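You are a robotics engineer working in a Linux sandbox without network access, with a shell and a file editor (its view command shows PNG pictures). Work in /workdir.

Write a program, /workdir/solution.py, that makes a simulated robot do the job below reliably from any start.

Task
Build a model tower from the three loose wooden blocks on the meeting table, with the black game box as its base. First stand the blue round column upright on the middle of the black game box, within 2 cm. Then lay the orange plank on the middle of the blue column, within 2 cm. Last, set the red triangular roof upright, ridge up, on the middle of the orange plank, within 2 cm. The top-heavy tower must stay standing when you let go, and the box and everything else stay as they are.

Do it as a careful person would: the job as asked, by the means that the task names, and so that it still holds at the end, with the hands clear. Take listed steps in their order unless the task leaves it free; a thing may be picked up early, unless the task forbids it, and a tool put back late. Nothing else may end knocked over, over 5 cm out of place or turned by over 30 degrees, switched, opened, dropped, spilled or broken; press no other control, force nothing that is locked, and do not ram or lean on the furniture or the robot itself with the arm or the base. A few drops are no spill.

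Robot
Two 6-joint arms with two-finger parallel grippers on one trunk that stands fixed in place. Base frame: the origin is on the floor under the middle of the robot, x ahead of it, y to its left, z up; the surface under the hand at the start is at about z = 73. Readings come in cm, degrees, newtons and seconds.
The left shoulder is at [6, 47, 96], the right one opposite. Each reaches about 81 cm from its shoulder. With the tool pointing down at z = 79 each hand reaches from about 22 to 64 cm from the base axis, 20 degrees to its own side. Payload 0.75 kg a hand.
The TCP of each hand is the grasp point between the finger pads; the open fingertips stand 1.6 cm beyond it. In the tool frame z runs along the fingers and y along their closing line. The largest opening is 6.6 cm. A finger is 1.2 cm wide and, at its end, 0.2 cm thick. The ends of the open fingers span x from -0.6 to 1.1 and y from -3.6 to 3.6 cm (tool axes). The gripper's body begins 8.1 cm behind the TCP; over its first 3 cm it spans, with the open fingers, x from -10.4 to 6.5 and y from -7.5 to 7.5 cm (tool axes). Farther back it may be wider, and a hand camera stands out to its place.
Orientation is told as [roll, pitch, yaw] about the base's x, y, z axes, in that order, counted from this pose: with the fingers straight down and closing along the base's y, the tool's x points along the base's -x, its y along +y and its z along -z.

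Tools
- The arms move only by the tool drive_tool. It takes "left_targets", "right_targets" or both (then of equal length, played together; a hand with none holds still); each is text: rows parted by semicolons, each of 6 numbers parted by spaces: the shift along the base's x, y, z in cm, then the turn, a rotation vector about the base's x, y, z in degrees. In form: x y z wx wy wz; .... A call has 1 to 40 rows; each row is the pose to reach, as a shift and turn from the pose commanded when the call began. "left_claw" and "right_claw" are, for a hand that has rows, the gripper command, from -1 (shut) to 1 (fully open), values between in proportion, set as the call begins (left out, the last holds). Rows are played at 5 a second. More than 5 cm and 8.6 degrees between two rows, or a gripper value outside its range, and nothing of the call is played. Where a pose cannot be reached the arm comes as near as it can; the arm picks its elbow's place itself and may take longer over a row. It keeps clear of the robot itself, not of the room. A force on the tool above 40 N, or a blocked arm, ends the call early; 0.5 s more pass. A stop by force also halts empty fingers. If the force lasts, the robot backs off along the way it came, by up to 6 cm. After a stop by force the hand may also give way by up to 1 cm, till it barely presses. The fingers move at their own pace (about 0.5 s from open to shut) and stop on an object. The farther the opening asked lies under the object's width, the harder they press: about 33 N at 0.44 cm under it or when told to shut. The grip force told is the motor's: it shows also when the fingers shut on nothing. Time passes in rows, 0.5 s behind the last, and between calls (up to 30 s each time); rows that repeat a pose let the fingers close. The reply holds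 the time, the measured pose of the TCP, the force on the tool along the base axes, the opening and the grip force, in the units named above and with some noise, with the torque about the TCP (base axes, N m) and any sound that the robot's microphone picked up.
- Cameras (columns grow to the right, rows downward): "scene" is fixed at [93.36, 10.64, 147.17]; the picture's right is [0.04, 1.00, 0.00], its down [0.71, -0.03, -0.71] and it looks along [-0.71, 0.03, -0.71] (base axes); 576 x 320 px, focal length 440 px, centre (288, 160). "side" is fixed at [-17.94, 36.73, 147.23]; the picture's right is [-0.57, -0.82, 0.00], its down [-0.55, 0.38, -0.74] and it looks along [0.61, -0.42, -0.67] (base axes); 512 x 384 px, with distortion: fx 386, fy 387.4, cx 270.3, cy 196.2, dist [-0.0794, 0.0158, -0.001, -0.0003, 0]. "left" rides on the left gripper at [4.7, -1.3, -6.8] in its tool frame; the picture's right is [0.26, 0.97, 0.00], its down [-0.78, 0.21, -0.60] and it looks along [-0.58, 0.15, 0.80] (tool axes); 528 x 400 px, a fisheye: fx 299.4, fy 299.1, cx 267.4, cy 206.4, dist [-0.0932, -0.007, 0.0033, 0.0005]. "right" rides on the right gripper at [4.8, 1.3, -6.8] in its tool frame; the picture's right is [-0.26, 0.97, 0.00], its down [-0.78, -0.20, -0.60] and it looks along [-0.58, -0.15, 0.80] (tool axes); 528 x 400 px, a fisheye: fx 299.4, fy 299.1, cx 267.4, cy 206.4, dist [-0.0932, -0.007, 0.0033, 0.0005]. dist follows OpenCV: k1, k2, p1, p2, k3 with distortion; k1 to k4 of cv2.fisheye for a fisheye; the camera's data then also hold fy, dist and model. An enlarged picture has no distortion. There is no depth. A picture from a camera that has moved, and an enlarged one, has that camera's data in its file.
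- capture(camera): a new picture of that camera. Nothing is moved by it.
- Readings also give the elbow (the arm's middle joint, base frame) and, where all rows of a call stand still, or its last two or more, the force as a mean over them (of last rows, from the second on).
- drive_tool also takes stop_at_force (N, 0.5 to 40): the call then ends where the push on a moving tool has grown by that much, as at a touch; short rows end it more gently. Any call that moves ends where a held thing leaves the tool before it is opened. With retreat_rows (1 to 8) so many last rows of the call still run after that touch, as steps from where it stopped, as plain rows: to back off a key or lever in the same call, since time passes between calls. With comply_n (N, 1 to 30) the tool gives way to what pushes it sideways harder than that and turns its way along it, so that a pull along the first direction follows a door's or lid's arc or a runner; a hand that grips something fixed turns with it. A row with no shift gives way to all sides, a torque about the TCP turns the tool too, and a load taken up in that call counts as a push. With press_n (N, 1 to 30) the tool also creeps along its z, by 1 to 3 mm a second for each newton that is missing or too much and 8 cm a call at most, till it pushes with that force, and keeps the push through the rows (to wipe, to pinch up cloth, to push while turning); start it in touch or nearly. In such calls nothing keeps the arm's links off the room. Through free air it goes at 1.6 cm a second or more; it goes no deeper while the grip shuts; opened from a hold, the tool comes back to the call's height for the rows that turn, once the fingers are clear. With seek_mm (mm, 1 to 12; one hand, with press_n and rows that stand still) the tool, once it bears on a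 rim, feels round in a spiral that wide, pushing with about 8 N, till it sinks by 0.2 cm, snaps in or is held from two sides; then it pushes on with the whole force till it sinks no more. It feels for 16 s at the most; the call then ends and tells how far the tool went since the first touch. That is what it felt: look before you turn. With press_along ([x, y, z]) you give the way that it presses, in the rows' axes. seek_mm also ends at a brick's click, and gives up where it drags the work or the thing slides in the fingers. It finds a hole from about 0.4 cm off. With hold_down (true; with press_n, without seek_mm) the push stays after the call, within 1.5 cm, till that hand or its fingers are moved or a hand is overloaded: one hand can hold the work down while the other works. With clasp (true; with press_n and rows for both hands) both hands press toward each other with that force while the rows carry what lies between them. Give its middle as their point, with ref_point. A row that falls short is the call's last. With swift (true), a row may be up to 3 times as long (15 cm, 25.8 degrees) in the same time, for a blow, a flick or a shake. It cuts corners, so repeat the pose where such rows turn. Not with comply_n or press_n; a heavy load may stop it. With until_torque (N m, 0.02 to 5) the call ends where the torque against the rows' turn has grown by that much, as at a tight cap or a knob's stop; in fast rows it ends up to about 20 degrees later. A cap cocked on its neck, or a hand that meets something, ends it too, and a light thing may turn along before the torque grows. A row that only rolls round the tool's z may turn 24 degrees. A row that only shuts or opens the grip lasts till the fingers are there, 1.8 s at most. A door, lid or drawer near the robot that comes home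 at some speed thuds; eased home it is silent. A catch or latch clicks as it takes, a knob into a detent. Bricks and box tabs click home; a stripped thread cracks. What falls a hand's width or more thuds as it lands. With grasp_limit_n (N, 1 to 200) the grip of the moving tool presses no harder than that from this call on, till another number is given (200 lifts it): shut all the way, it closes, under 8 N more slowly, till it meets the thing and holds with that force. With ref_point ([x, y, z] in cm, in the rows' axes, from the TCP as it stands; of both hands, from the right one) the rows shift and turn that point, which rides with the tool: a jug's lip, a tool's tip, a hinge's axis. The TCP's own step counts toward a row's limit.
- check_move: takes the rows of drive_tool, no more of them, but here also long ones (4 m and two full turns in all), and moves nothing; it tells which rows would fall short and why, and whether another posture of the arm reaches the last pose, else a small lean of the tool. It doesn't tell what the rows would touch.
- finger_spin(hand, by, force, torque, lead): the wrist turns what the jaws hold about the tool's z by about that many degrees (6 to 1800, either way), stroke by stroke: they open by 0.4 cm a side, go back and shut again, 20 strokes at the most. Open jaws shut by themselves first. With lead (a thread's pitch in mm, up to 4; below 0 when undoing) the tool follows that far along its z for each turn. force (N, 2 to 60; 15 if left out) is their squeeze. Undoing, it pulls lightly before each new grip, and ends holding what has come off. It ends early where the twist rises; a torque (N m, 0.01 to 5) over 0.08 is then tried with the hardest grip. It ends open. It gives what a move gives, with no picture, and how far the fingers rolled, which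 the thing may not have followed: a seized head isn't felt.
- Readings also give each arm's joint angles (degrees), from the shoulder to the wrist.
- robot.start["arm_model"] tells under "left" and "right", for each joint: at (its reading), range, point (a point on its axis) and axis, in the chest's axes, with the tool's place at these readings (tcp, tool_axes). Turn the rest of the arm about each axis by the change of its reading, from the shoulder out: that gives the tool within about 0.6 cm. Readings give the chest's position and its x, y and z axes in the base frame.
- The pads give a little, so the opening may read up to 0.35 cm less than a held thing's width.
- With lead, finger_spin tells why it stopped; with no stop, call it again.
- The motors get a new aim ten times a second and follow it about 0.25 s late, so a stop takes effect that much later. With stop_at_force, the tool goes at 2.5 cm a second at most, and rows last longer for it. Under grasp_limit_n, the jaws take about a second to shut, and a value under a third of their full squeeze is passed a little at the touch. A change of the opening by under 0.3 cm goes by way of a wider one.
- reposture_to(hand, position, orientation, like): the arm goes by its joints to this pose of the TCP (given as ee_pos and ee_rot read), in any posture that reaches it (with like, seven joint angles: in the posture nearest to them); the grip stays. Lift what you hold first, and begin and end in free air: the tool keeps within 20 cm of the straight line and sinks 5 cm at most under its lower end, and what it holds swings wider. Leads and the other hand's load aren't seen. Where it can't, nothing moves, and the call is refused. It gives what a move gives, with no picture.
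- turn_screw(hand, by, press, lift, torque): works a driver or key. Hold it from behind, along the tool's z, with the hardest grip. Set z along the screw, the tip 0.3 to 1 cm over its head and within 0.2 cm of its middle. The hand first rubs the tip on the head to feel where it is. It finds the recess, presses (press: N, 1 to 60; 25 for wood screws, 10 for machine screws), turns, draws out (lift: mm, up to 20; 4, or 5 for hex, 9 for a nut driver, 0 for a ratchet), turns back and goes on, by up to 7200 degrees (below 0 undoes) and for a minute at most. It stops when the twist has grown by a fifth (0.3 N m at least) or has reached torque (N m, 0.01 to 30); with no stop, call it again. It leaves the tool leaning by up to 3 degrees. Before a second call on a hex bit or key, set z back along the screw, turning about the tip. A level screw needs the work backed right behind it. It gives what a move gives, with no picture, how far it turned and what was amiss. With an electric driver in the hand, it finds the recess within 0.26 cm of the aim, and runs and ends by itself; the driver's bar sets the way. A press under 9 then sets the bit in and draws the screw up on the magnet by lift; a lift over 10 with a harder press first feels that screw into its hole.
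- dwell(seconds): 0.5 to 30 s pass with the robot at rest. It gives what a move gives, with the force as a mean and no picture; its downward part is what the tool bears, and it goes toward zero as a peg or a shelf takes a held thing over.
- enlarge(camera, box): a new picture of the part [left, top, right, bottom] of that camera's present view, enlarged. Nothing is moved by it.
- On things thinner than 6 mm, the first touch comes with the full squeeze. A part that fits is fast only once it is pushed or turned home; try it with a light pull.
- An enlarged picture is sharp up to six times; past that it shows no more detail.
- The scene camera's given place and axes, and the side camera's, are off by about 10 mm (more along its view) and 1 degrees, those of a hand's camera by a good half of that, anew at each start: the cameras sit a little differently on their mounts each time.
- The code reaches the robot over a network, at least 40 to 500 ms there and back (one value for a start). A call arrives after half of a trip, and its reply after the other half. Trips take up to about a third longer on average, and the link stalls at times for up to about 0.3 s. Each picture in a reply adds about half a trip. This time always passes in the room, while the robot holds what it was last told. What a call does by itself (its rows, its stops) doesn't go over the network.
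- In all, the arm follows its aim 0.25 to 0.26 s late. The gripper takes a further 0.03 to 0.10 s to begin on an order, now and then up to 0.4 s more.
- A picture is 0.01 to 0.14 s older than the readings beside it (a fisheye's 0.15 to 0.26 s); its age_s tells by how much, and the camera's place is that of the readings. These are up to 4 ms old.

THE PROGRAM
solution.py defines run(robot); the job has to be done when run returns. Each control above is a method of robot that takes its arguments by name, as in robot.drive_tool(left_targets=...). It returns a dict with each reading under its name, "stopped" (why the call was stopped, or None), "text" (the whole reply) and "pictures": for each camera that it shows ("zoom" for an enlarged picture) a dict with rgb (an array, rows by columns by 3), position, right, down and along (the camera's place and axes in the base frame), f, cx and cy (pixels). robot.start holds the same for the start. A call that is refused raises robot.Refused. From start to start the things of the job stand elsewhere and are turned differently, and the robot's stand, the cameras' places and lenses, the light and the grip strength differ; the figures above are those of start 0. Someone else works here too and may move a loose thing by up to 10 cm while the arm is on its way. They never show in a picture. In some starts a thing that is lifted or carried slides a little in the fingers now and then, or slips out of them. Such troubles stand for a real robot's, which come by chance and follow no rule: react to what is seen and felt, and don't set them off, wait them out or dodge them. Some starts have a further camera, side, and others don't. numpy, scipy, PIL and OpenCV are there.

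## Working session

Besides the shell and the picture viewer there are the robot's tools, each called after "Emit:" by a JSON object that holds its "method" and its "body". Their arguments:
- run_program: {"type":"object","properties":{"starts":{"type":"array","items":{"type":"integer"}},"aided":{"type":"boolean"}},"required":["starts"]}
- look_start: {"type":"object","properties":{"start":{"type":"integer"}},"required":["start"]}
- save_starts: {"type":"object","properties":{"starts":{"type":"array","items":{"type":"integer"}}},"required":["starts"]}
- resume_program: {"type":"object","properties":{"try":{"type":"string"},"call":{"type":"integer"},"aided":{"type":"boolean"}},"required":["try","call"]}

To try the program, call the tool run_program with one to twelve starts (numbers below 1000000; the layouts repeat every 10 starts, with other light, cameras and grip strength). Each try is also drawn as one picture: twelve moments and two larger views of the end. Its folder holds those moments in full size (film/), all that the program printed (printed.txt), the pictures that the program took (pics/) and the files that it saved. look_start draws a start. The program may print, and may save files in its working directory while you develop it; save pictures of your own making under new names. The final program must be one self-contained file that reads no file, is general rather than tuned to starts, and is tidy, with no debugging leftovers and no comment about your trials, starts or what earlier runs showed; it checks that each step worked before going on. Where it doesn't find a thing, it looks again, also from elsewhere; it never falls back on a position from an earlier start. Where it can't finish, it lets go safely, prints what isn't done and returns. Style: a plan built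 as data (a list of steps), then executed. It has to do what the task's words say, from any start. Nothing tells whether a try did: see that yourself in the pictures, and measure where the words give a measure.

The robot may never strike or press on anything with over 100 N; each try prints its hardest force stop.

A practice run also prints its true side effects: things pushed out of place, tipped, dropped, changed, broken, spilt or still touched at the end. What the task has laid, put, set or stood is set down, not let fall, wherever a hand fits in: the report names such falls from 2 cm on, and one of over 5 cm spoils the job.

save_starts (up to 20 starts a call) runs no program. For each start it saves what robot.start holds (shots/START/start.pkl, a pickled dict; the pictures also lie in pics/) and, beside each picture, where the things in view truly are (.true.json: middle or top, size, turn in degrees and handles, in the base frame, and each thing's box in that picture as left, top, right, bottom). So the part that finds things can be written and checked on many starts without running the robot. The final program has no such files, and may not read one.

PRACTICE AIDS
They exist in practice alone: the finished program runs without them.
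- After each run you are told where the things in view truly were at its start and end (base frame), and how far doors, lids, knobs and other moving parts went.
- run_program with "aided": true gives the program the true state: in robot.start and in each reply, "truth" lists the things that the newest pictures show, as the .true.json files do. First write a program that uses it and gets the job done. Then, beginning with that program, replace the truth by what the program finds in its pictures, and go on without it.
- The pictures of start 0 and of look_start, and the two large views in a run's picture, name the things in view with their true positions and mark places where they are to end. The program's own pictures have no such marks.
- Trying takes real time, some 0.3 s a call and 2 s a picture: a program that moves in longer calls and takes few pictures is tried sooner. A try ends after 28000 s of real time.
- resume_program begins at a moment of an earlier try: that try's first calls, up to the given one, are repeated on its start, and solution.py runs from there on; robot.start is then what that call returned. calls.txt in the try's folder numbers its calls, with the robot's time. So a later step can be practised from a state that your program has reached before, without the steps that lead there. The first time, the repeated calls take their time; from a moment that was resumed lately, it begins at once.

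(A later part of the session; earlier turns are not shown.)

View /workdir/view/a.png

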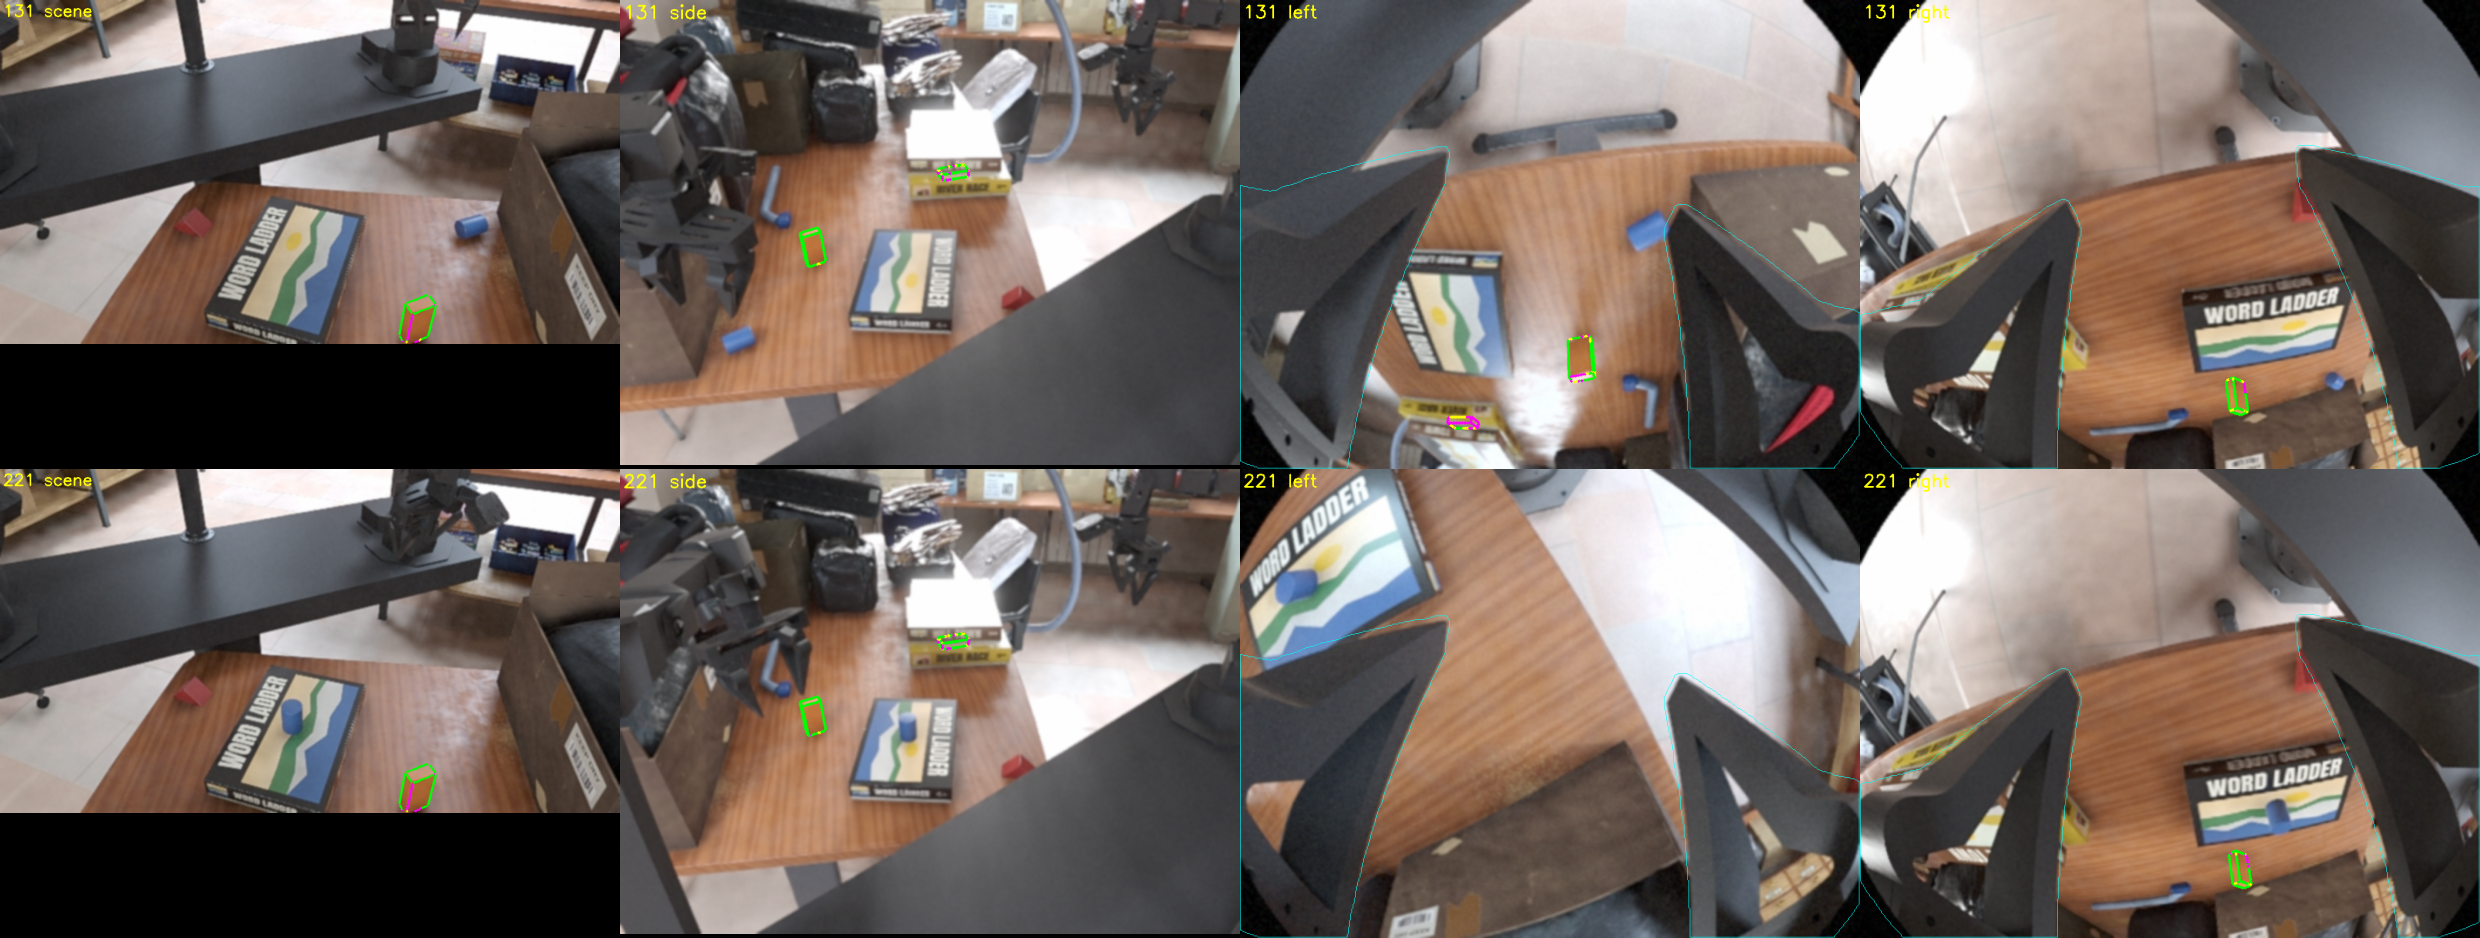

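```bash
cd /workdir && ls && wc -l src/*.py && cat mk.sh && cat src/p1_geom.py src/p4_blocks.py
```

```text
a.txt
all_src.py
b.txt
cams.pkl
cand.pkl
dev.py
dev_lid.py
lib_dev.py
mk.sh
o2.txt
pics
rooms0.pkl
rooms20.pkl
runs
shots
solution.py
src
src_v0
src_v1
src_v2
start0
t_a.py
t_b.py
t_blk.py
t_blk2.py
t_blk3.py
t_col.py
t_err.py
t_find.py
t_fing.py
t_joint.py
t_lid.py
t_load.py
t_looks.py
t_map.py
t_plan.py
t_plate.py
t_room.py
t_route.py
t_show.py
t_start.py
t_tab.py
t_tab2.py
t_tumble.py
view
   31 src/base0.py
   34 src/exp1.py
   31 src/mess.py
  225 src/p1_geom.py
  227 src/p2_lid.py
   48 src/p3_fingers.py
  247 src/p4_blocks.py
   59 src/p5_room.py
  242 src/p6_arm.py
  218 src/p7_plan.py
  405 src/p8_job.py
   77 src/rec.py
 1844 total
#!/bin/bash
cd /workdir; if [ "$1" = final ]; then cat src/p[0-9]*.py > solution.py; else cat src/p[0-9]*.py src/rec.py > solution.py; fi; python -c "import solution" && wc -l solution.py
"""Builds a tower on the black game box: blue column, orange plank, red roof.

The arms' readings are a few degrees off, so every grasp and every set-down is steered by the
hand's own camera: the known shapes of the blocks and the print on the box's lid are fitted to
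its pictures, which gives the true pose of the hand against the work.

Lengths are in cm, angles in degrees, poses are 4 x 4 matrices in the base frame.
"""
from collections import Counter
from contextlib import suppress
from copy import copy
from dataclasses import dataclass
from itertools import product

import cv2
import numpy as np
from scipy.linalg import block_diag
from scipy.ndimage import distance_transform_edt, gaussian_filter, gaussian_filter1d, map_coordinates
from scipy.spatial import ConvexHull
from scipy.spatial.transform import Rotation

TABLE_Z = 73.0
BOX_SIZE = np.array([28.0, 19.0, 4.0])
LID_Z = TABLE_Z + BOX_SIZE[2]
WORK_MIDDLE = np.array([45.0, 0.0])
UP = np.array([0.0, 0.0, 1.0])
FINGERS_DOWN = np.diag([-1.0, 1.0, -1.0])
FIRM = (1e-3,) * 6                      # the slack of a pose that is taken as known


class Trouble(Exception):
    """A step did not work out; the message tells what was seen or felt."""


class Hopeless(Trouble):
    """A trouble that no further try would get round."""


# ---------------------------------------------------------------- geometry

def rot(vector):
    return Rotation.from_rotvec(vector, degrees=True).as_matrix()


def turn_of(matrix):
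    return Rotation.from_matrix(matrix).as_rotvec(degrees=True)


def pose(position=(0, 0, 0), axes=np.eye(3)):
    """One pose, or a stack of them."""
    stack = np.broadcast_shapes(np.shape(position)[:-1], np.shape(axes)[:-2])
    result = np.tile(np.eye(4), stack + (1, 1))
    result[..., :3, :3], result[..., :3, 3] = axes, position
    return result


def inverse(frame):
    return np.linalg.inv(frame)


def apply(frame, points):
    """Points of a frame in the base frame; with a stack of frames, for each of them."""
    points = np.asarray(points, float)
    origin = frame[..., None, :3, 3] if frame.ndim > 2 and points.ndim > 1 else frame[..., :3, 3]
    return points @ np.swapaxes(frame[..., :3, :3], -1, -2) + origin


def moved(frame, step):
    """The frame shifted by step[:3] and turned about its own origin by step[3:]."""
    step = np.pad(np.asarray(step, float), (0, 6 - len(step)))
    return pose(frame[..., :3, 3] + step[:3], rot(step[3:]) @ frame[..., :3, :3])


def step_between(start, end):
    return np.r_[end[:3, 3] - start[:3, 3], turn_of(end[:3, :3] @ start[:3, :3].T)]


def doubt_of(slack):
    """The covariance of a pose that may be off by about this shift and turn."""
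    return np.diag(np.square(slack))


def norm(vectors):
    return np.linalg.norm(vectors, axis=-1)


def unit(vectors):
    return vectors / np.maximum(norm(vectors), 1e-9)[..., None]


def wrap(angle, period=360.0):
    return (angle + period / 2) % period - period / 2


def bearing(vector):
    return np.degrees(np.arctan2(vector[..., 1], vector[..., 0]))


def angle_about(axis, start, end):
    return np.degrees(np.arctan2(np.sum(np.cross(start, end) * axis, -1), np.sum(start * end, -1)))


def tilt_of(direction):
    return np.degrees(np.arccos(np.clip(direction[..., 2], -1, 1)))


def along_line(start, end, spacing, trim=0.0):
    """Evenly spread points of a segment, and its direction at each of them."""
    start, end = np.asarray(start, float), np.asarray(end, float)
    length, direction = norm(end - start), unit(end - start)
    count = max(1, round((length - 2 * trim) / spacing))
    marks = trim + (np.arange(count) + 0.5) / count * (length - 2 * trim)
    return start + marks[:, None] * direction, np.tile(direction, (count, 1))


# ---------------------------------------------------------------- pictures

class View:
    """A picture and its camera, which sits at `mount` on a `carrier` (a hand, or itself)."""

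    def __init__(self, picture, carrier, doubt=doubt_of(FIRM), mount=np.eye(4)):
        self.rgb = cv2.GaussianBlur(picture["rgb"].astype(np.float32), (0, 0), 0.7)
        self.size = np.array(self.rgb.shape[1::-1])
        self.focal = np.array([picture["f"], picture.get("fy", picture["f"])], float)
        self.centre = np.array([picture["cx"], picture["cy"]]) - 0.5
        self.dist = np.asarray(picture.get("dist", np.zeros(5)), float)
        self.fisheye = picture.get("model") == "fisheye"
        self.carrier, self.doubt, self.mount = carrier, doubt, mount
        self.dark_rim = np.zeros(self.rgb.shape[:2], bool)
        if self.fisheye:
            rows, columns = np.indices(self.dark_rim.shape)
            self.dark_rim = np.hypot(columns - self.centre[0], rows - self.centre[1]) > 0.93 * self.focal[0]
        self.fingers = np.zeros_like(self.dark_rim)     # pixels that show the camera's own fingers
        self.opening = 0.0                              # their gap, in which they hide nothing
        self.held = None                                # a block in the carrier, with its pose there
        self.screens = {}                               # poses of the blocks that may hide others

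    @property
    def camera(self):
        return self.carrier @ self.mount

    def pixels(self, points):
        """Where points of the base frame fall; those out of the lens's field land far outside."""
        local = apply(inverse(self.camera), points)
        radius = np.maximum(norm(local[..., :2]), 1e-9)
        angle = np.arctan2(radius, local[..., 2])
        if self.fisheye:
            flat = local[..., :2] * (self._fisheye_radius(np.minimum(angle, 1.7)) / radius)[..., None]
        else:
            flat = local[..., :2] * (np.tan(np.minimum(angle, 1.1)) / radius)[..., None]
            flat = self._distorted(flat)
        return flat * self.focal + self.centre

    def rays(self, pixels):
        """Directions in the base frame that the pixels look along."""
        seen = (np.asarray(pixels, float) - self.centre) / self.focal
        if self.fisheye:
            radius = np.maximum(norm(seen), 1e-9)
            angle = radius.copy()
            for _ in range(12):
                angle = np.minimum(angle + radius - self._fisheye_radius(angle), 1.5)
            flat = seen * (np.tan(angle) / radius)[..., None]
        else:
            flat = seen
            for _ in range(8):
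                flat = flat + seen - self._distorted(flat)
        local = np.concatenate([flat, np.ones_like(flat[..., :1])], axis=-1)
        return unit(local) @ self.camera[:3, :3].T

    def on_level(self, pixels, height):
        """The points at that height which the pixels show."""
        rays, eye = self.rays(pixels), self.camera[:3, 3]
        return eye + rays * ((height - eye[2]) / np.minimum(rays[..., 2], -1e-3))[..., None]

    def shows(self, pixels, points=None):
        """Whether the pixels, which are to show these points, lie in the picture and are not covered."""
        inside = np.all((pixels >= 1) & (pixels <= self.size - 2), axis=-1)
        column, row = np.moveaxis(np.clip(pixels + 0.5, 0, self.size - 1).astype(int), -1, 0)
        covered = self.fingers[row, column]
        if points is not None:
            covered = covered & (abs(apply(inverse(self.carrier), points)[..., 1]) > self.opening / 2 + 0.4)
        return inside & ~covered & ~self.dark_rim[row, column]

    def sees(self, points, shape=None):
        """Whether no known thing, other than their own shape, stands before the points."""
        clear = np.ones(points.shape[:-1], bool)
        held = {self.held[0]: self.carrier @ self.held[1]} if self.held else {}
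        for block, frame in {**self.screens, **held}.items():
            if block is not shape:
                clear &= ~block.covers(frame, self.camera[:3, 3], points)
        return clear

    def scale(self, points):
        """Pixels per cm at these points."""
        return self.focal[0] / norm(points - self.camera[:3, 3])

    def play(self, point):
        """By how many pixels a point may be off, given the doubt about the camera's place."""
        shift, turn = np.sqrt(np.diag(self.doubt).reshape(2, 3).mean(1))
        return shift * self.scale(point) + np.radians(turn) * self.focal[0]

    def sample(self, pixels, image=None):
        image = self.rgb if image is None else image
        where = [pixels[..., 1], pixels[..., 0]]
        if image.ndim == 2:
            return map_coordinates(image, where, order=1, mode="nearest")
        return np.stack([self.sample(pixels, image[..., c]) for c in range(image.shape[2])], -1)

    def _fisheye_radius(self, angle):
        return angle * np.polyval([*self.dist[3::-1], 1.0], angle ** 2)

    def _distorted(self, flat):
        k1, k2, p1, p2, k3 = self.dist
        x, y = flat[..., 0], flat[..., 1]
        r2 = x * x + y * y
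        gain = np.polyval([k3, k2, k1, 1.0], r2)
        return np.stack([x * gain + 2 * p1 * x * y + p2 * (r2 + 2 * x * x),
                         y * gain + p1 * (r2 + 2 * y * y) + 2 * p2 * x * y], -1)


def told_pose(picture):
    axes = np.column_stack([picture["right"], picture["down"], picture["along"]])
    return pose(picture["position"], Rotation.from_matrix(axes).as_matrix())


# ---------------------------------------------------------------- the blocks

class Block:
    """A convex block. Its frame lies in the middle of its foot, with z up and y across its width."""

    ROUNDING = 0.1

    def __init__(self, name, corners, hues=None, grip_height=None, tumbles=(), ridged=False):
        self.name, self.hues, self.grip_height = name, hues, grip_height
        self.corners = np.array(corners, float)
        self.low, self.high = self.corners.min(0), self.corners.max(0)
        self.width, self.height = self.high[1] - self.low[1], self.high[2]
        self.middle = self.corners.mean(0)
        self.round = len(self.corners) > 8
        self.rests = [rot(turn) for turn in [(0, 0, 0), *tumbles]]
        self.flips = np.array([np.eye(4), pose(self.height * UP, rot([0, 180, 0]))][:1 if ridged else 2])
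        hull = ConvexHull(self.corners)
        self.planes = np.unique(hull.equations.round(6), axis=0)
        borders = [(*self.corners[np.intersect1d(hull.simplices[one], hull.simplices[other])],
                    hull.equations[one, :3], hull.equations[other, :3])
                   for one, others in enumerate(hull.neighbors) for other in others
                   if one < other and hull.equations[one, :3] @ hull.equations[other, :3] < 0.999]
        rows = [(point, tangent, first, second) for start, end, first, second in borders
                for point, tangent in zip(*along_line(start, end, 0.25, min(0.2, norm(end - start) / 4)))]
        points, self.tangents, self.first, self.second = (np.array(column) for column in zip(*rows))
        self.flatness = np.sum(self.first * self.second, -1)
        self.cores = points - self.ROUNDING * (self.first + self.second) / (1 + self.flatness[:, None])

    def resting(self, rest, spot, yaw):
        """The pose in which it lies on one of its faces with its middle over a spot of a surface."""
        axes = rot([0, 0, yaw]) @ self.rests[rest]
        middle, bottom = axes @ self.middle, (self.corners @ axes[2]).min()
        return pose(np.asarray(spot) - [middle[0], middle[1], bottom], axes)

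    def restings(self, spot):
        """Its distinct poses on a spot, upright and tumbled."""
        return [self.resting(rest, spot, yaw) for rest in range(len(self.rests))
                for yaw in range(0, 1 if self.round and not rest else 360 if self is ROOF and rest else 180, 12)]

    def settled(self, frame, level):
        """The pose that it takes when let go in this one, on a surface at that height."""
        poses = [(alike, rest) for alike in self.alike(frame) for rest in range(len(self.rests))]
        alike, rest = max(poses, key=lambda pair: pair[0][2, :3] @ self.rests[pair[1]][2])
        yaw = turn_of(alike[:3, :3] @ self.rests[rest].T)[2]
        return self.resting(rest, [*apply(frame, self.middle)[:2], level], yaw)

    def tilted(self, frame, angle):
        """This pose tipped about the block's y, with an edge left at the level of its foot."""
        tipped = frame @ pose(axes=rot([0, angle, 0]))
        return moved(tipped, (frame[2, 3] - apply(tipped, self.corners)[:, 2].min()) * UP)

    def on_side(self, frame):
        """Whether its width stands upright, so that no fingers can span it."""
        return not self.round and abs(frame[2, 1]) > 0.9

    def stands_round(self, frame):
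        return self.round and abs(frame[2, 2]) > 0.9

    def alike(self, frame):
        """The poses that look the same as this one."""
        spins = pose(axes=rot(np.outer(range(0, 360, 10 if self.round else 180), UP)))
        return (frame @ spins @ self.flips[:, None]).reshape(-1, 4, 4)

    def gap(self, frame, points):
        """About how far the points lie from it."""
        local = apply(inverse(frame), points)
        beyond = np.maximum(self.low - local, local - self.high)
        if self.round:
            beyond[..., :2] = norm(local[..., :2])[..., None] - self.width / 2
        return beyond.max(-1)

    def paint(self, colours):
        """How much the colours look like this block's, from 0 to 1."""
        red, green, blue = np.moveaxis(colours, -1, 0)
        hue = np.degrees(np.arctan2(3 ** 0.5 * (green - blue), 2 * red - green - blue))
        middle, spread, fade = self.hues
        rich = np.ptp(colours, axis=-1) / (colours.max(-1) + 20)
        return np.clip(1 - (abs(wrap(hue - middle)) - spread) / fade, 0, 1) * np.clip(rich / 0.15 - 0.7, 0, 1)

    def covers(self, frame, eye, points, margin=0.2):
        """Which of the points it hides from the eye."""
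        to_local = inverse(frame)
        points = points + 3 * margin * unit(eye - points)
        start = self.planes[:, :3] @ apply(to_local, eye) + self.planes[:, 3] - margin
        end = apply(to_local, points) @ self.planes[:, :3].T + self.planes[:, 3] - margin
        crossing = start / np.where(abs(start - end) < 1e-9, 1e-9, start - end)
        enters = np.where(start > 0, np.where(end < 0, crossing, 2), 0).max(-1)
        leaves = np.where((start <= 0) & (end > 0), crossing, 1).min(-1)
        return enters < leaves

    def outline(self, frame, eye):
        """Points on its visible edges, their directions, and which of them bound its silhouette."""
        sight = unit(self.cores - apply(inverse(frame), eye))
        first, second = -np.sum(self.first * sight, -1), -np.sum(self.second * sight, -1)
        rim = (first > 0) != (second > 0)
        shown = rim | ((np.minimum(first, second) > 0.08) & (self.flatness < 0.8))
        across = unit(np.cross(self.tangents, sight))
        sense = np.sign(np.sum(across * (self.first + self.second), -1))[:, None]
        bulge = np.where(rim[:, None], across * sense, unit(self.first + self.second))
        return (apply(frame, (self.cores + self.ROUNDING * bulge)[shown]),
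                (self.tangents * sense)[shown] @ frame[:3, :3].T, rim[shown])

    def edges(self, view, frame, reach):
        points, tangents, rim = self.outline(frame, view.camera[:3, 3])
        scale = view.scale(apply(frame, self.middle))
        scan = Scan(view, points, tangents, reach, self, int(np.clip(0.22 * scale, 3, 8)))
        inner, outer = scan.behind(scan.colours), scan.ahead(scan.colours)
        return scan.best(norm(scan.slope), self._likeness(inner, outer, rim[scan.kept, None], scale))

    def _likeness(self, inner, outer, rim, scale):
        """How much the colours on both sides fit an edge; from near, glare may hide the paint."""
        step = norm(inner - outer) / (0.5 * norm(inner + outer) + 40)
        paints = self.paint(np.array([inner, outer]))
        glares = 0.4 * nearness(scale) * np.clip((np.min([inner, outer], -1) - 130) / 50, 0, 1)
        within, beyond = np.maximum(paints, glares)
        return within * np.where(rim, 1 - 0.5 * paints[1], 0.5 * beyond) * np.clip(step / 0.15 - 0.2, 0, 1)

    def looks(self, view, frame):
        """At this pose: how much of it would show, is painted, is in glare, and how it stands out."""
        points, _, rim = self.outline(frame, view.camera[:3, 3])
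        middle = apply(frame, self.middle)

        def colours_at(scale):
            spots = middle + scale * (points[rim] - middle)
            pixels = view.pixels(spots)
            return view.sample(pixels), view.shows(pixels, spots) & view.sees(spots, self)

        inner, shown = (np.concatenate(part) for part in zip(*map(colours_at, (0.2, 0.45, 0.7))))
        outer, around = colours_at(1.35)
        if shown.sum() < 10 or around.sum() < 10:
            return 0.0, 0.0, 0.0, 0.0
        paint = self.paint(inner[shown])
        glow = np.percentile(paint * inner[shown].max(-1), 70)
        rival = np.percentile((self.paint(outer) * outer.max(-1))[around], 60)
        return shown.mean(), paint.mean(), np.mean(inner[shown].min(-1) > 190), glow / (rival + 60)

    def search(self, view, frames, radius, count):
        """The best few of the poses, each slid across the view by up to `radius` to fit its edges."""
        grid = np.arange(-radius, radius + 0.01, 0.35)
        slides = np.stack(np.meshgrid(grid, grid), -1).reshape(-1, 2)
        slides = slides[norm(slides) <= radius + 0.01]
        results = []
        for frame in frames:
            points, tangents, rim = (part[::3] for part in self.outline(frame, view.camera[:3, 3]))
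            middle = apply(frame, self.middle)
            pixels, scale = view.pixels(points), view.scale(middle)
            way = unit(view.pixels(points + 0.05 * tangents) - pixels)
            outward = np.column_stack([way[:, 1], -way[:, 0]]) * max(1.5, 0.3 * scale)
            pixels = pixels + scale * slides[:, None]
            likeness = self._likeness(view.sample(pixels - outward), view.sample(pixels + outward), rim, scale)
            shown = view.shows(pixels, points) & view.shows(pixels + outward, points)
            scores = np.sum(likeness * shown, -1) / (shown.sum(-1) + 0.2 * len(points))
            best = np.argmax(scores)
            place = view.on_level(view.pixels(middle) + scale * slides[best], middle[2])
            results.append((scores[best], moved(frame, place - middle)))
        return [frame for _, frame in sorted(results, key=lambda result: -result[0])[:count]]


def nearness(scale):
    """From 0 to 1: whether a block is so large in a picture that its outline alone tells it."""
    return np.clip((scale - 9) / 6, 0, 1)


def cuboid(*spans):
    return np.stack(np.meshgrid(*spans, indexing="ij"), -1).reshape(-1, 3)


COLUMN = Block("blue column",
               [(1.8 * np.cos(a), 1.8 * np.sin(a), z) for a in np.arange(32) * np.pi / 16 for z in (0, 5)],
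               hues=(-140, 15, 15), grip_height=2.5, tumbles=[(0, 90, 0)])
PLANK = Block("orange plank", cuboid((-4, 4), (-2, 2), (0, 2)),
              hues=(26, 10, 8), grip_height=1.0, tumbles=[(0, 90, 0), (90, 0, 0)])
ROOF = Block("red roof", [(x, y, z) for x, z in ((-3.5, 0), (3.5, 0), (0, 3.5)) for y in (-2, 2)],
             hues=(-3, 9, 8), grip_height=1.3, tumbles=[(0, 135, 0), (90, 0, 0)], ridged=True)
BOX = Block("black game box", cuboid((-14, 14), (-9.5, 9.5), (-4, 0)))
PLATE = Block("robot's base plate", cuboid((-19, 19), (-61, 61), (78.3, 83.3)))
LOOSE = (COLUMN, PLANK, ROOF)


@dataclass
class Sighting:
    """A block as fitted in one view."""
    view: View                  # at its corrected place
    pose: np.ndarray
    shown: float                # the share of the block that this view can show
    credit: float               # from 0 to 1: how surely it is the block


def sight(view, block, frames, radius):
    """The best fit of a resting block within about `radius` of one of these poses."""
    sightings = []
    starts = block.search(view, frames, radius, 3 + len(frames) // 20)
    for frame in starts + frames * (len(frames) == 1):
        shift, turn = min(radius, 1.5), 1e-3 if block.stands_round(frame) else 20
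        scale = view.scale(apply(frame, block.middle))
        result = fit(view, block, frame, (shift, shift, 1e-3, 1e-3, 1e-3, turn), narrowing(0.7 * scale))
        shown, paint, glare, glow = block.looks(result.view, result.pose)
        colour = min(1, paint / 0.8) * np.clip((glow - 0.6) / 0.35, 0, 1)
        colour = max(colour, nearness(scale) * min(1, paint / (0.4 - 0.3 * glare)))
        credit = result.support * colour * min(1, np.sqrt(shown / 0.8)) * (1 if frame[2, 2] > 0.9 else 0.93)
        sightings.append(Sighting(result.view, result.pose, shown, credit))
    return max(sightings, key=lambda sighting: sighting.credit)


def colour_peaks(view, block, middle, half, level, count, cell=0.5):
    """Spots of a level where a patch of the block's size and colour stands out all round."""
    image, shown = top_view(view, middle, half, cell, level + 0.7 * block.height, block)
    value = np.float32(block.paint(image) * np.log(1 + np.ptp(image, axis=-1) / 30))
    weight = cv2.GaussianBlur(np.float32(shown), (0, 0), 0.7 / cell)
    core = cv2.GaussianBlur(value * shown, (0, 0), 0.7 / cell) / (weight + 1e-3)
    angles = np.arange(12) * np.pi / 6
    ring = [np.roll(np.where(weight > 0.3, core, np.nan), np.round(shift).astype(int), (0, 1))
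            for shift in 5.5 / cell * np.column_stack([np.cos(angles), np.sin(angles)])]
    lift = np.sort(np.nan_to_num(core - np.array(ring), nan=0.1), axis=0)[1:6].mean(0) * (weight > 0.5)
    lift = cv2.GaussianBlur(np.float32(lift), (0, 0), 0.8 / cell)
    rows, columns = np.nonzero((lift == cv2.dilate(lift, np.ones((11, 11)))) & (lift > 0.04))
    spots = np.array(middle[:2]) - half + cell * (np.column_stack([columns, rows]) + 0.5)
    return [np.r_[spots[index], level] for index in np.argsort(-lift[rows, columns])[:count]]


def find_block(views, block, lid, top, believed, decoys):
    """The block's pose that the views agree on best, or None if none convinces.

    It is sought where it is believed to be, on the table, on the lid and on the `top` of the tower.
    `decoys` are poses in which a close look has failed to find it.
    """
    def merit(frame):
        checks = [sight(view, block, [frame], 1.05) for view in views]
        votes = sum(max(check.credit - 0.45, -0.15 * check.shown) for check in checks)
        return votes * 0.3 ** sum(norm(frame[:3, 3] - decoy[:3, 3]) < 3 for decoy in decoys)

    rated = [] if believed is None else [(merit(believed) + 0.2, believed)]
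    if rated and rated[0][0] > 0.8:
        return believed
    for view in views:
        spots = colour_peaks(view, block, WORK_MIDDLE, 45, TABLE_Z, 8 if block is PLANK else 4)
        spots = [spot for spot in spots if BOX.gap(lid, spot + UP) > 0] + top
        spots += [spot for spot in colour_peaks(view, block, lid[:3, 3], 20, LID_Z, 3)
                  if BOX.gap(lid, spot) < 1]
        sightings = [sight(view, block, block.restings(spot), 2.0) for spot in spots]
        sightings.sort(key=lambda sighting: -sighting.credit)
        rated += [(merit(sighting.pose) + 0.01 * sighting.credit, sighting.pose)
                  for sighting in sightings[:2] if sighting.credit > 0.45]
    score, frame = max(rated, key=lambda pair: pair[0], default=(0, None))
    return frame if score > 0.12 else None
```

```bash
cd /workdir && cat src/p8_job.py
```

```text
# ---------------------------------------------------------------- looking

CAMERA_SLACK = (0.7, 0.7, 0.7, 0.6, 0.6, 0.6)       # of a fixed camera's told place
FIT_SLACK = (0.15, 0.15, 0.15, 0.5, 0.5, 0.5)       # between fits of different things in one picture
HOLD_SLACK = np.array([0.8, 0.3, 0.8, 4.0, 15.0, 10.0])
# how a held block may have slid ahead and down, and swung between the fingers; the plainest first
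SLIPS = sorted(product((0, -0.9, 0.9), (0, 0.9, 1.8, 2.7, -0.9), (0, -20, 20, -40, 40)), key=np.count_nonzero)


class Scene:
    """What is known of the things on the table, and the ways to look at them."""

    def __init__(self, robot, hands):
        self.robot, self.hands = robot, hands
        self.poses = {PLATE: np.eye(4)}     # of all that is known and in no hand
        self.room = Room()
        self.cameras = {name: (told_pose(picture), doubt_of(CAMERA_SLACK))
                        for name, picture in robot.start["pictures"].items() if name not in ("left", "right")}
        self.decoys = {block: [] for block in LOOSE}

    def survey(self, pictures=None):
        """Looks for the box and the blocks with all cameras."""
        views = self._fixed_views(pictures)
        for hand in self.hands:
            picture = pictures[hand.side] if pictures else hand.capture()
            if len(hand.mounts) < 3 and hand.opening > FULLY_OPEN - 0.2:
                hand.calibrate(picture)
            views[hand.side] = hand.view(picture, self.poses)
        self._locate_box(views)
        if BOX not in self.poses:
            return
        for hand in self.hands:
            hand.learn(views[hand.side])
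        for view in views.values():
            view.doubt = doubt_of(FIRM)
        for block in reversed(LOOSE):
            if not any(hand.load is block for hand in self.hands) and not self.bears_load(block):
                believed = self.poses.pop(block, None)
                tops = [self.top_of(base) for base in (COLUMN, PLANK) if base in self.poses]
                frame = find_block(list(views.values()), block, self.poses[BOX], tops, believed,
                                   self.decoys[block])
                if frame is not None:
                    self.poses[block] = frame
        for view in views.values():
            self.room.add(view)

    def look(self, hand):
        """A view of a hand's camera, which also tells how the hand lies and how it holds its load."""
        picture = hand.capture()
        if hand.load:
            self._find_load(hand, picture)
        view = hand.view(picture, self.poses)
        in_view = len(LID.edges(view, self.poses[BOX], 3).points)
        aligned = align(view, self.poses[BOX]) if in_view >= 30 else None
        if aligned is None and in_view >= 80:
            aligned = self._locate_box({**self._fixed_views(), hand.side: view})[hand.side]
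        hand.learn(aligned or view)
        return aligned or view

    def inspect(self, hand, block):
        """Takes a close look at a block, and says whether it lies about where it was believed to."""
        view = self.look(hand)
        view.doubt = view.doubt + doubt_of(FIT_SLACK)
        believed = self.poses[block]
        sighting = sight(view, block, [believed], 0.7)
        if sighting.credit < 0.7:
            turns = [0] if block.stands_round(believed) else [0, -12, 12, -24, 24]
            wider = sight(view, block, [moved(believed, [0, 0, 0, 0, 0, turn]) for turn in turns], 2.8)
            sighting = max(sighting, wider, key=lambda each: each.credit)
        if sighting.credit < 0.45:
            return False
        self.poses[block] = sighting.pose
        hand.learn(sighting.view)
        return True

    def top_of(self, block):
        """The middle of a block's top."""
        frame = self.poses[block]
        return np.r_[apply(frame, block.middle)[:2], apply(frame, block.corners)[:, 2].max()]

    def offset(self, block, base):
        """How far a block stands from the middle of a base; infinite unless it is upright on it."""
        if block not in self.poses or base not in self.poses:
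            return np.inf
        miss = self.poses[block][:3, 3] - self.top_of(base)
        upright = tilt_of(self.poses[block][:3, 2]) < 10 and abs(miss[2]) < 0.5
        return norm(miss[:2]) if upright else np.inf

    def bears_load(self, block):
        return any(self.offset(other, block) < 3 for other in LOOSE)

    def _fixed_views(self, pictures=None):
        views = {name: View((pictures or self.robot.capture(camera=name)["pictures"])[name], *camera)
                 for name, camera in self.cameras.items()}
        for view in views.values():
            view.screens = self.poses
        return views

    def _locate_box(self, views):
        """Takes the box to be where the surest views show it, and corrects the views' places by it."""
        believed = self.poses.get(BOX)
        lids = {name: lid for name, view in views.items() if (lid := find_lid(view, believed))}
        if lids:
            first = next(iter(lids.values())).pose
            weights = [1 / np.trace(lid.doubt[:2, :2]) for lid in lids.values()]
            seen = moved(first, np.average([step_between(first, lid.pose) for lid in lids.values()], 0, weights))
            if believed is None:
                self.poses[BOX] = seen
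            elif norm(apply(seen, BOX.corners) - apply(believed, BOX.corners)).max() > 0.7 + 4 / sum(weights) ** 0.5:
                print("The box has been moved.")
                for block, frame in self.poses.items():
                    if block is not PLATE and frame[2, 3] > LID_Z - 0.5:
                        self.poses[block] = seen @ inverse(believed) @ frame
        for name, view in views.items() if BOX in self.poses else ():
            start = self.poses[BOX] @ inverse(lids[name].pose) @ lids[name].view.carrier if name in lids else None
            views[name] = align(view, self.poses[BOX], start) or view
        self.cameras = {name: (views[name].carrier, views[name].doubt) for name in self.cameras}
        return views

    def _find_load(self, hand, picture):
        """Fits the held block, which may have slid or swung between the fingers."""
        block, view = hand.load, View(picture, np.eye(4), mount=hand.mount)
        Fingers(hand.opening).cover(view)
        believed = hand.hold @ pose(block.middle)

        def merit(result):
            change = step_between(believed, result.pose)
            return (result.found - 0.3 * (result.sought - result.found)
                    - min(8, 8 * norm(change[:3]) + 0.5 * norm(change[3:])))

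        best = fit(view, Centred(block), believed, HOLD_SLACK / 8, narrowing(8))
        down = -hand.pose[2, :3] * [1, 0, 1]
        for ahead, drop, swing in SLIPS:
            slide = ahead * np.cross([0, 1, 0], down) + drop * down
            start = pose(PINCH + slide, rot([0, swing, 0])) @ pose(-PINCH) @ believed
            best = max(best, fit(view, Centred(block), start, HOLD_SLACK, narrowing(30, 6)), key=merit)
            if best.support > 0.85:
                break
        if best.support < 0.4:
            raise Trouble(f"the {block.name} can't be made out between the fingers")
        hand.hold = best.pose @ pose(-block.middle)


class Centred:
    """A block with its frame in its middle."""

    def __init__(self, block):
        self.block = block

    def edges(self, view, frame, reach):
        return self.block.edges(view, frame @ pose(-self.block.middle), reach)


# ---------------------------------------------------------------- the job

@dataclass(frozen=True)
class Step:
    text: str
    block: Block
    base: Block


PLAN = [Step("stand the blue column on the middle of the black game box", COLUMN, BOX),
        Step("lay the orange plank on the middle of the blue column", PLANK, COLUMN),
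        Step("set the red roof, ridge up, on the middle of the orange plank", ROOF, PLANK)]
MOST_ACTIONS = 60
MOST_REPEATS = 5                        # of one and the same trouble
# where a hand looks from when a thing isn't found: fingertips, facing and lean, as for the left hand
LOOKOUTS = [((33, 20, 99), -25, 0), ((33, 14, 97), -70, -25), ((36, 26, 99), 15, -15), ((42, 14, 97), -20, 20)]


class Builder:
    """Carries out the steps of a plan."""

    def __init__(self, robot, plan):
        self.plan = plan
        self.hands = [Hand(robot, "left"), Hand(robot, "right")]
        self.scene = Scene(robot, self.hands)
        self.poses = self.scene.poses
        self.planner = Planner(self.hands, self.poses, self.scene.room)
        self.setbacks = 0                   # troubles since the last grip
        self.look_due = False               # whether all has to be looked over before the next grip
        self.scene.survey(robot.start["pictures"])

    def work(self):
        """Acts till all steps are seen to be done, or till it is of no more use."""
        troubles = Counter()
        for _ in range(MOST_ACTIONS):
            steps = self.open_steps()
            if not steps and not self.look_due:
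                return
            try:
                self.act(steps[0] if steps else None)
            except Trouble as trouble:
                print(f"Trouble: {trouble}.")
                troubles[str(trouble)] += 1
                if isinstance(trouble, Hopeless) or troubles[str(trouble)] == MOST_REPEATS:
                    return
                self.setbacks, self.look_due = self.setbacks + 1, True
                self.planner.unrest = 0.7 * (troubles[str(trouble)] - 1)

    def finish(self):
        """Lets go safely of whatever is still held, and takes the hands away."""
        for hand in self.hands:
            with suppress(Trouble):
                self.let_go(hand)
        with suppress(Trouble):
            self.withdraw()

    def open_steps(self):
        """The steps from the first on whose block does not stand well on its base."""
        for index, step in enumerate(self.plan):
            if self.scene.offset(step.block, step.base) > (1.6 if self.scene.bears_load(step.block) else 1.0):
                return self.plan[index:]
        return []

    def act(self, step):
        """Does the next thing toward a step: it sets a block down, looks round, or fetches a block."""
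        hand = next((hand for hand in self.hands if hand.load), None)
        if hand:
            if hand.load is not step.block or self.setbacks >= 3 or not self.stack(hand, step.base):
                self.let_go(hand)
        elif self.look_due:
            self.look_round()
        elif BOX not in self.poses or step.block not in self.poses:
            self.seek(step.block if BOX in self.poses else BOX)
        elif stray := self._stray(step):
            self.fetch(stray, None)
        else:
            self.fetch(step.block, step.base)

    def look_round(self):
        self.withdraw()
        self.scene.survey()
        self.look_due = False

    def seek(self, thing):
        """Looks for a thing from ever more places."""
        for ((x, y, z), yaw, lean), hand in product(LOOKOUTS, self.hands):
            goal = hand_pose([x, y * hand.sign, z], yaw * hand.sign, lean)
            if BOX not in self.poses or self.planner.cost(hand, goal[None])[0] < 2:
                self.travel(hand, goal)
                self.scene.survey()
            if thing in self.poses:
                return
        raise Hopeless(f"the {thing.name} is nowhere to be seen")

    def fetch(self, block, base):
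        """Takes a block up for its base, or brings it into a pose from which that can be done."""
        if block.on_side(self.poses[block]):
            leg = self.planner.nudge(block)
            if self.reach(leg):
                self.tip_over(leg.hand, block)
        else:
            leg = self.planner.next_leg(block, base)
            if self.reach(leg):
                self.grip(leg.hand, block)
                if leg.spot is not None:
                    self.put_on_table(leg.hand, block.alike(leg.spot))

    def reach(self, leg):
        """Brings the open fingers round a block; False if it lies so differently that a new plan is needed."""
        hand, block = leg.hand, leg.block
        planned = self.poses[block]
        self.travel(hand, planned @ leg.grip @ STAND_OFF)
        for turn, height in enumerate((3.0, 0.0, 0.0, 0.0)):
            found = self.scene.inspect(hand, block)
            change = step_between(planned, self.poses[block])
            if not found or norm(change[:3]) > 2.5 or norm(change[3:]) > 15:
                if turn:
                    hand.back_off()
                if found:
                    return False
                self.scene.decoys[block].append(self.poses[block])
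                raise Trouble(f"the {block.name} is not where it was seen")
            goal = moved(self.poses[block] @ leg.grip, height * UP)
            if not height and norm(apply(goal, PINCH) - apply(hand.pose, PINCH)) < 0.35:
                break
            hand.ease(goal)
        return True

    def grip(self, hand, block):
        """Shuts the fingers on a block, and checks by their opening and by a look that they hold it."""
        hand.shut()
        if not block.width - 0.7 < hand.opening < 6.2:
            hand.release()
            hand.back_off()
            raise Trouble(f"the fingers did not close on the {block.name}")
        hand.take_up(block, self.poses.pop(block))
        self.setbacks = 0
        self.scene.look(hand)

    def tip_over(self, hand, block):
        """Pushes the top of a block with the finger that is next to it, till it settles on its foot."""
        frame = self.poses.pop(block)
        beyond = apply(inverse(frame) @ hand.pose, PINCH)[2] - block.height / 2
        hand.follow(np.array([hand.pose, moved(hand.pose, 4.0 * np.sign(beyond) * frame[:3, 2] + 1.5 * UP)]))
        hand.back_off()
        self.look_round()
        if block in self.poses and block.on_side(self.poses[block]):
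            raise Trouble(f"the {block.name} did not tip over")

    def stack(self, hand, base):
        """Sets the held block on the middle of a base; False if the hand can't get there."""
        frame = self.planner.best_place(hand, *self.planner.places(hand.load, base))
        if frame is None:
            return False
        stood = self.poses[base]
        if base is not BOX:
            self.travel(hand, self.planner.vantage(hand, base, moved(frame @ inverse(hand.hold), HOVER * UP)))
            if not self.scene.inspect(hand, base):
                self.scene.survey()
            if base not in self.poses or norm((self.poses[base] - stood)[:3, 3]) > 0.5 + hand.play:
                raise Trouble(f"the {base.name} is no longer where it was put")
            self.poses[base] = stood
        self.put(hand, base, inverse(stood) @ frame)
        self.look_due |= not self.open_steps()
        return True

    def put_on_table(self, hand, frames, frame_cost=0.0):
        frame = self.planner.best_place(hand, frames, frame_cost)
        if frame is None:
            raise Trouble(f"there is no place to put the {hand.load.name} down")
        self.put(hand, PLATE, frame)

    def let_go(self, hand):
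        """Puts a hand's load on a free spot of the table; failing that, on whatever is under it."""
        if hand.load:
            with suppress(Trouble):
                self.put_on_table(hand, *self.planner.aside(hand.load, hand.pose[:3, 3]))
        if hand.load:
            self.look_due = True
            gap = apply(hand.pose @ hand.hold, hand.load.corners)[:, 2].min() - TABLE_Z
            if not hand.touch_down(gap, 3.2):
                hand.follow(np.array([hand.pose, moved(hand.pose, 2 * HOVER * UP)]))
                raise Trouble(f"there is nothing under the {hand.load.name}")
            hand.release()
            hand.back_off()

    def put(self, hand, base, place):
        """Sets the held block down in a pose that is given in the frame of a base, and checks on it."""
        block = hand.load
        self.travel(hand, moved(self.poses[base] @ place @ inverse(hand.hold), HOVER * UP))
        gap = self._steer(hand, base, place)
        if gap is None or not hand.touch_down(gap):
            hand.follow(np.array([hand.pose, moved(hand.pose, HOVER * UP)]))
            raise Trouble(f"the {block.name} could not be brought onto its place")
        landed, level = hand.pose @ hand.hold, apply(self.poses[base] @ place, block.corners)[:, 2].min()
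        self.poses[block] = block.settled(landed, level)
        hand.release()
        hand.back_off()
        self.look_due |= not self.scene.inspect(hand, block)

    def _steer(self, hand, base, place):
        """Brings the held block close over its place, and tells the gap left; None if that fails."""
        block = hand.load
        for turn in range(7):
            self.scene.look(hand)
            frame, now = self.poses[base] @ place, hand.pose @ hand.hold
            miss = norm((apply(frame, block.middle) - apply(now, block.middle))[:2])
            gap = apply(now, block.corners)[:, 2].min() - apply(frame, block.corners)[:, 2].min()
            tilt = tilt_of(now[:3, :3] @ frame[2, :3])
            unsure = base is not PLATE and hand.play > 0.5
            if unsure or miss > 3 or tilt > 15 or (gap < 0.2 and miss > 0.6):
                return None
            if gap < 0.9 and (gap < 0.2 or miss < 0.25 + 0.05 * turn and tilt < 2 + 0.5 * turn):
                return gap
            height = 1.5 if gap > 2.2 or miss > 1 or tilt > 6 else min(gap, 0.6)
            hand.ease(moved(frame @ inverse(hand.hold), height * UP))
        return None

    def _stray(self, step):
        """The topmost of the blocks of later steps that lie in the way of the tower."""
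        later = [each.block for each in self.plan[self.plan.index(step) + 1:] if each.block in self.poses]
        strays = [block for block in later if norm(self.poses[block][:2, 3] - self.poses[BOX][:2, 3]) < 8
                  or self.scene.offset(block, step.block) < 3]
        return max(strays, key=lambda block: self.scene.top_of(block)[2], default=None)

    def travel(self, hand, goal):
        for other in self.hands:
            if other is not hand:
                self.park(other)
        hand.follow(self.planner.route(hand, goal))

    def park(self, hand):
        if not hand.parked and not hand.load:
            if hand.opening < FULLY_OPEN - 0.3:
                hand.release()
            stands = np.array([hand_pose([25, y * hand.sign, 101], -55 * hand.sign, 0) for y in (38, 34, 30)])
            hand.follow(self.planner.route(hand, stands[np.argmin(self.planner.cost(hand, stands) + [0, 0.5, 1])]))
            hand.parked = True

    def withdraw(self):
        for hand in self.hands:
            self.park(hand)


def run(robot):
    builder = Builder(robot, PLAN)
    try:
        builder.work()
    finally:
        builder.finish()
    for step in builder.open_steps():
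        print(f"Not done: {step.text}.")
```

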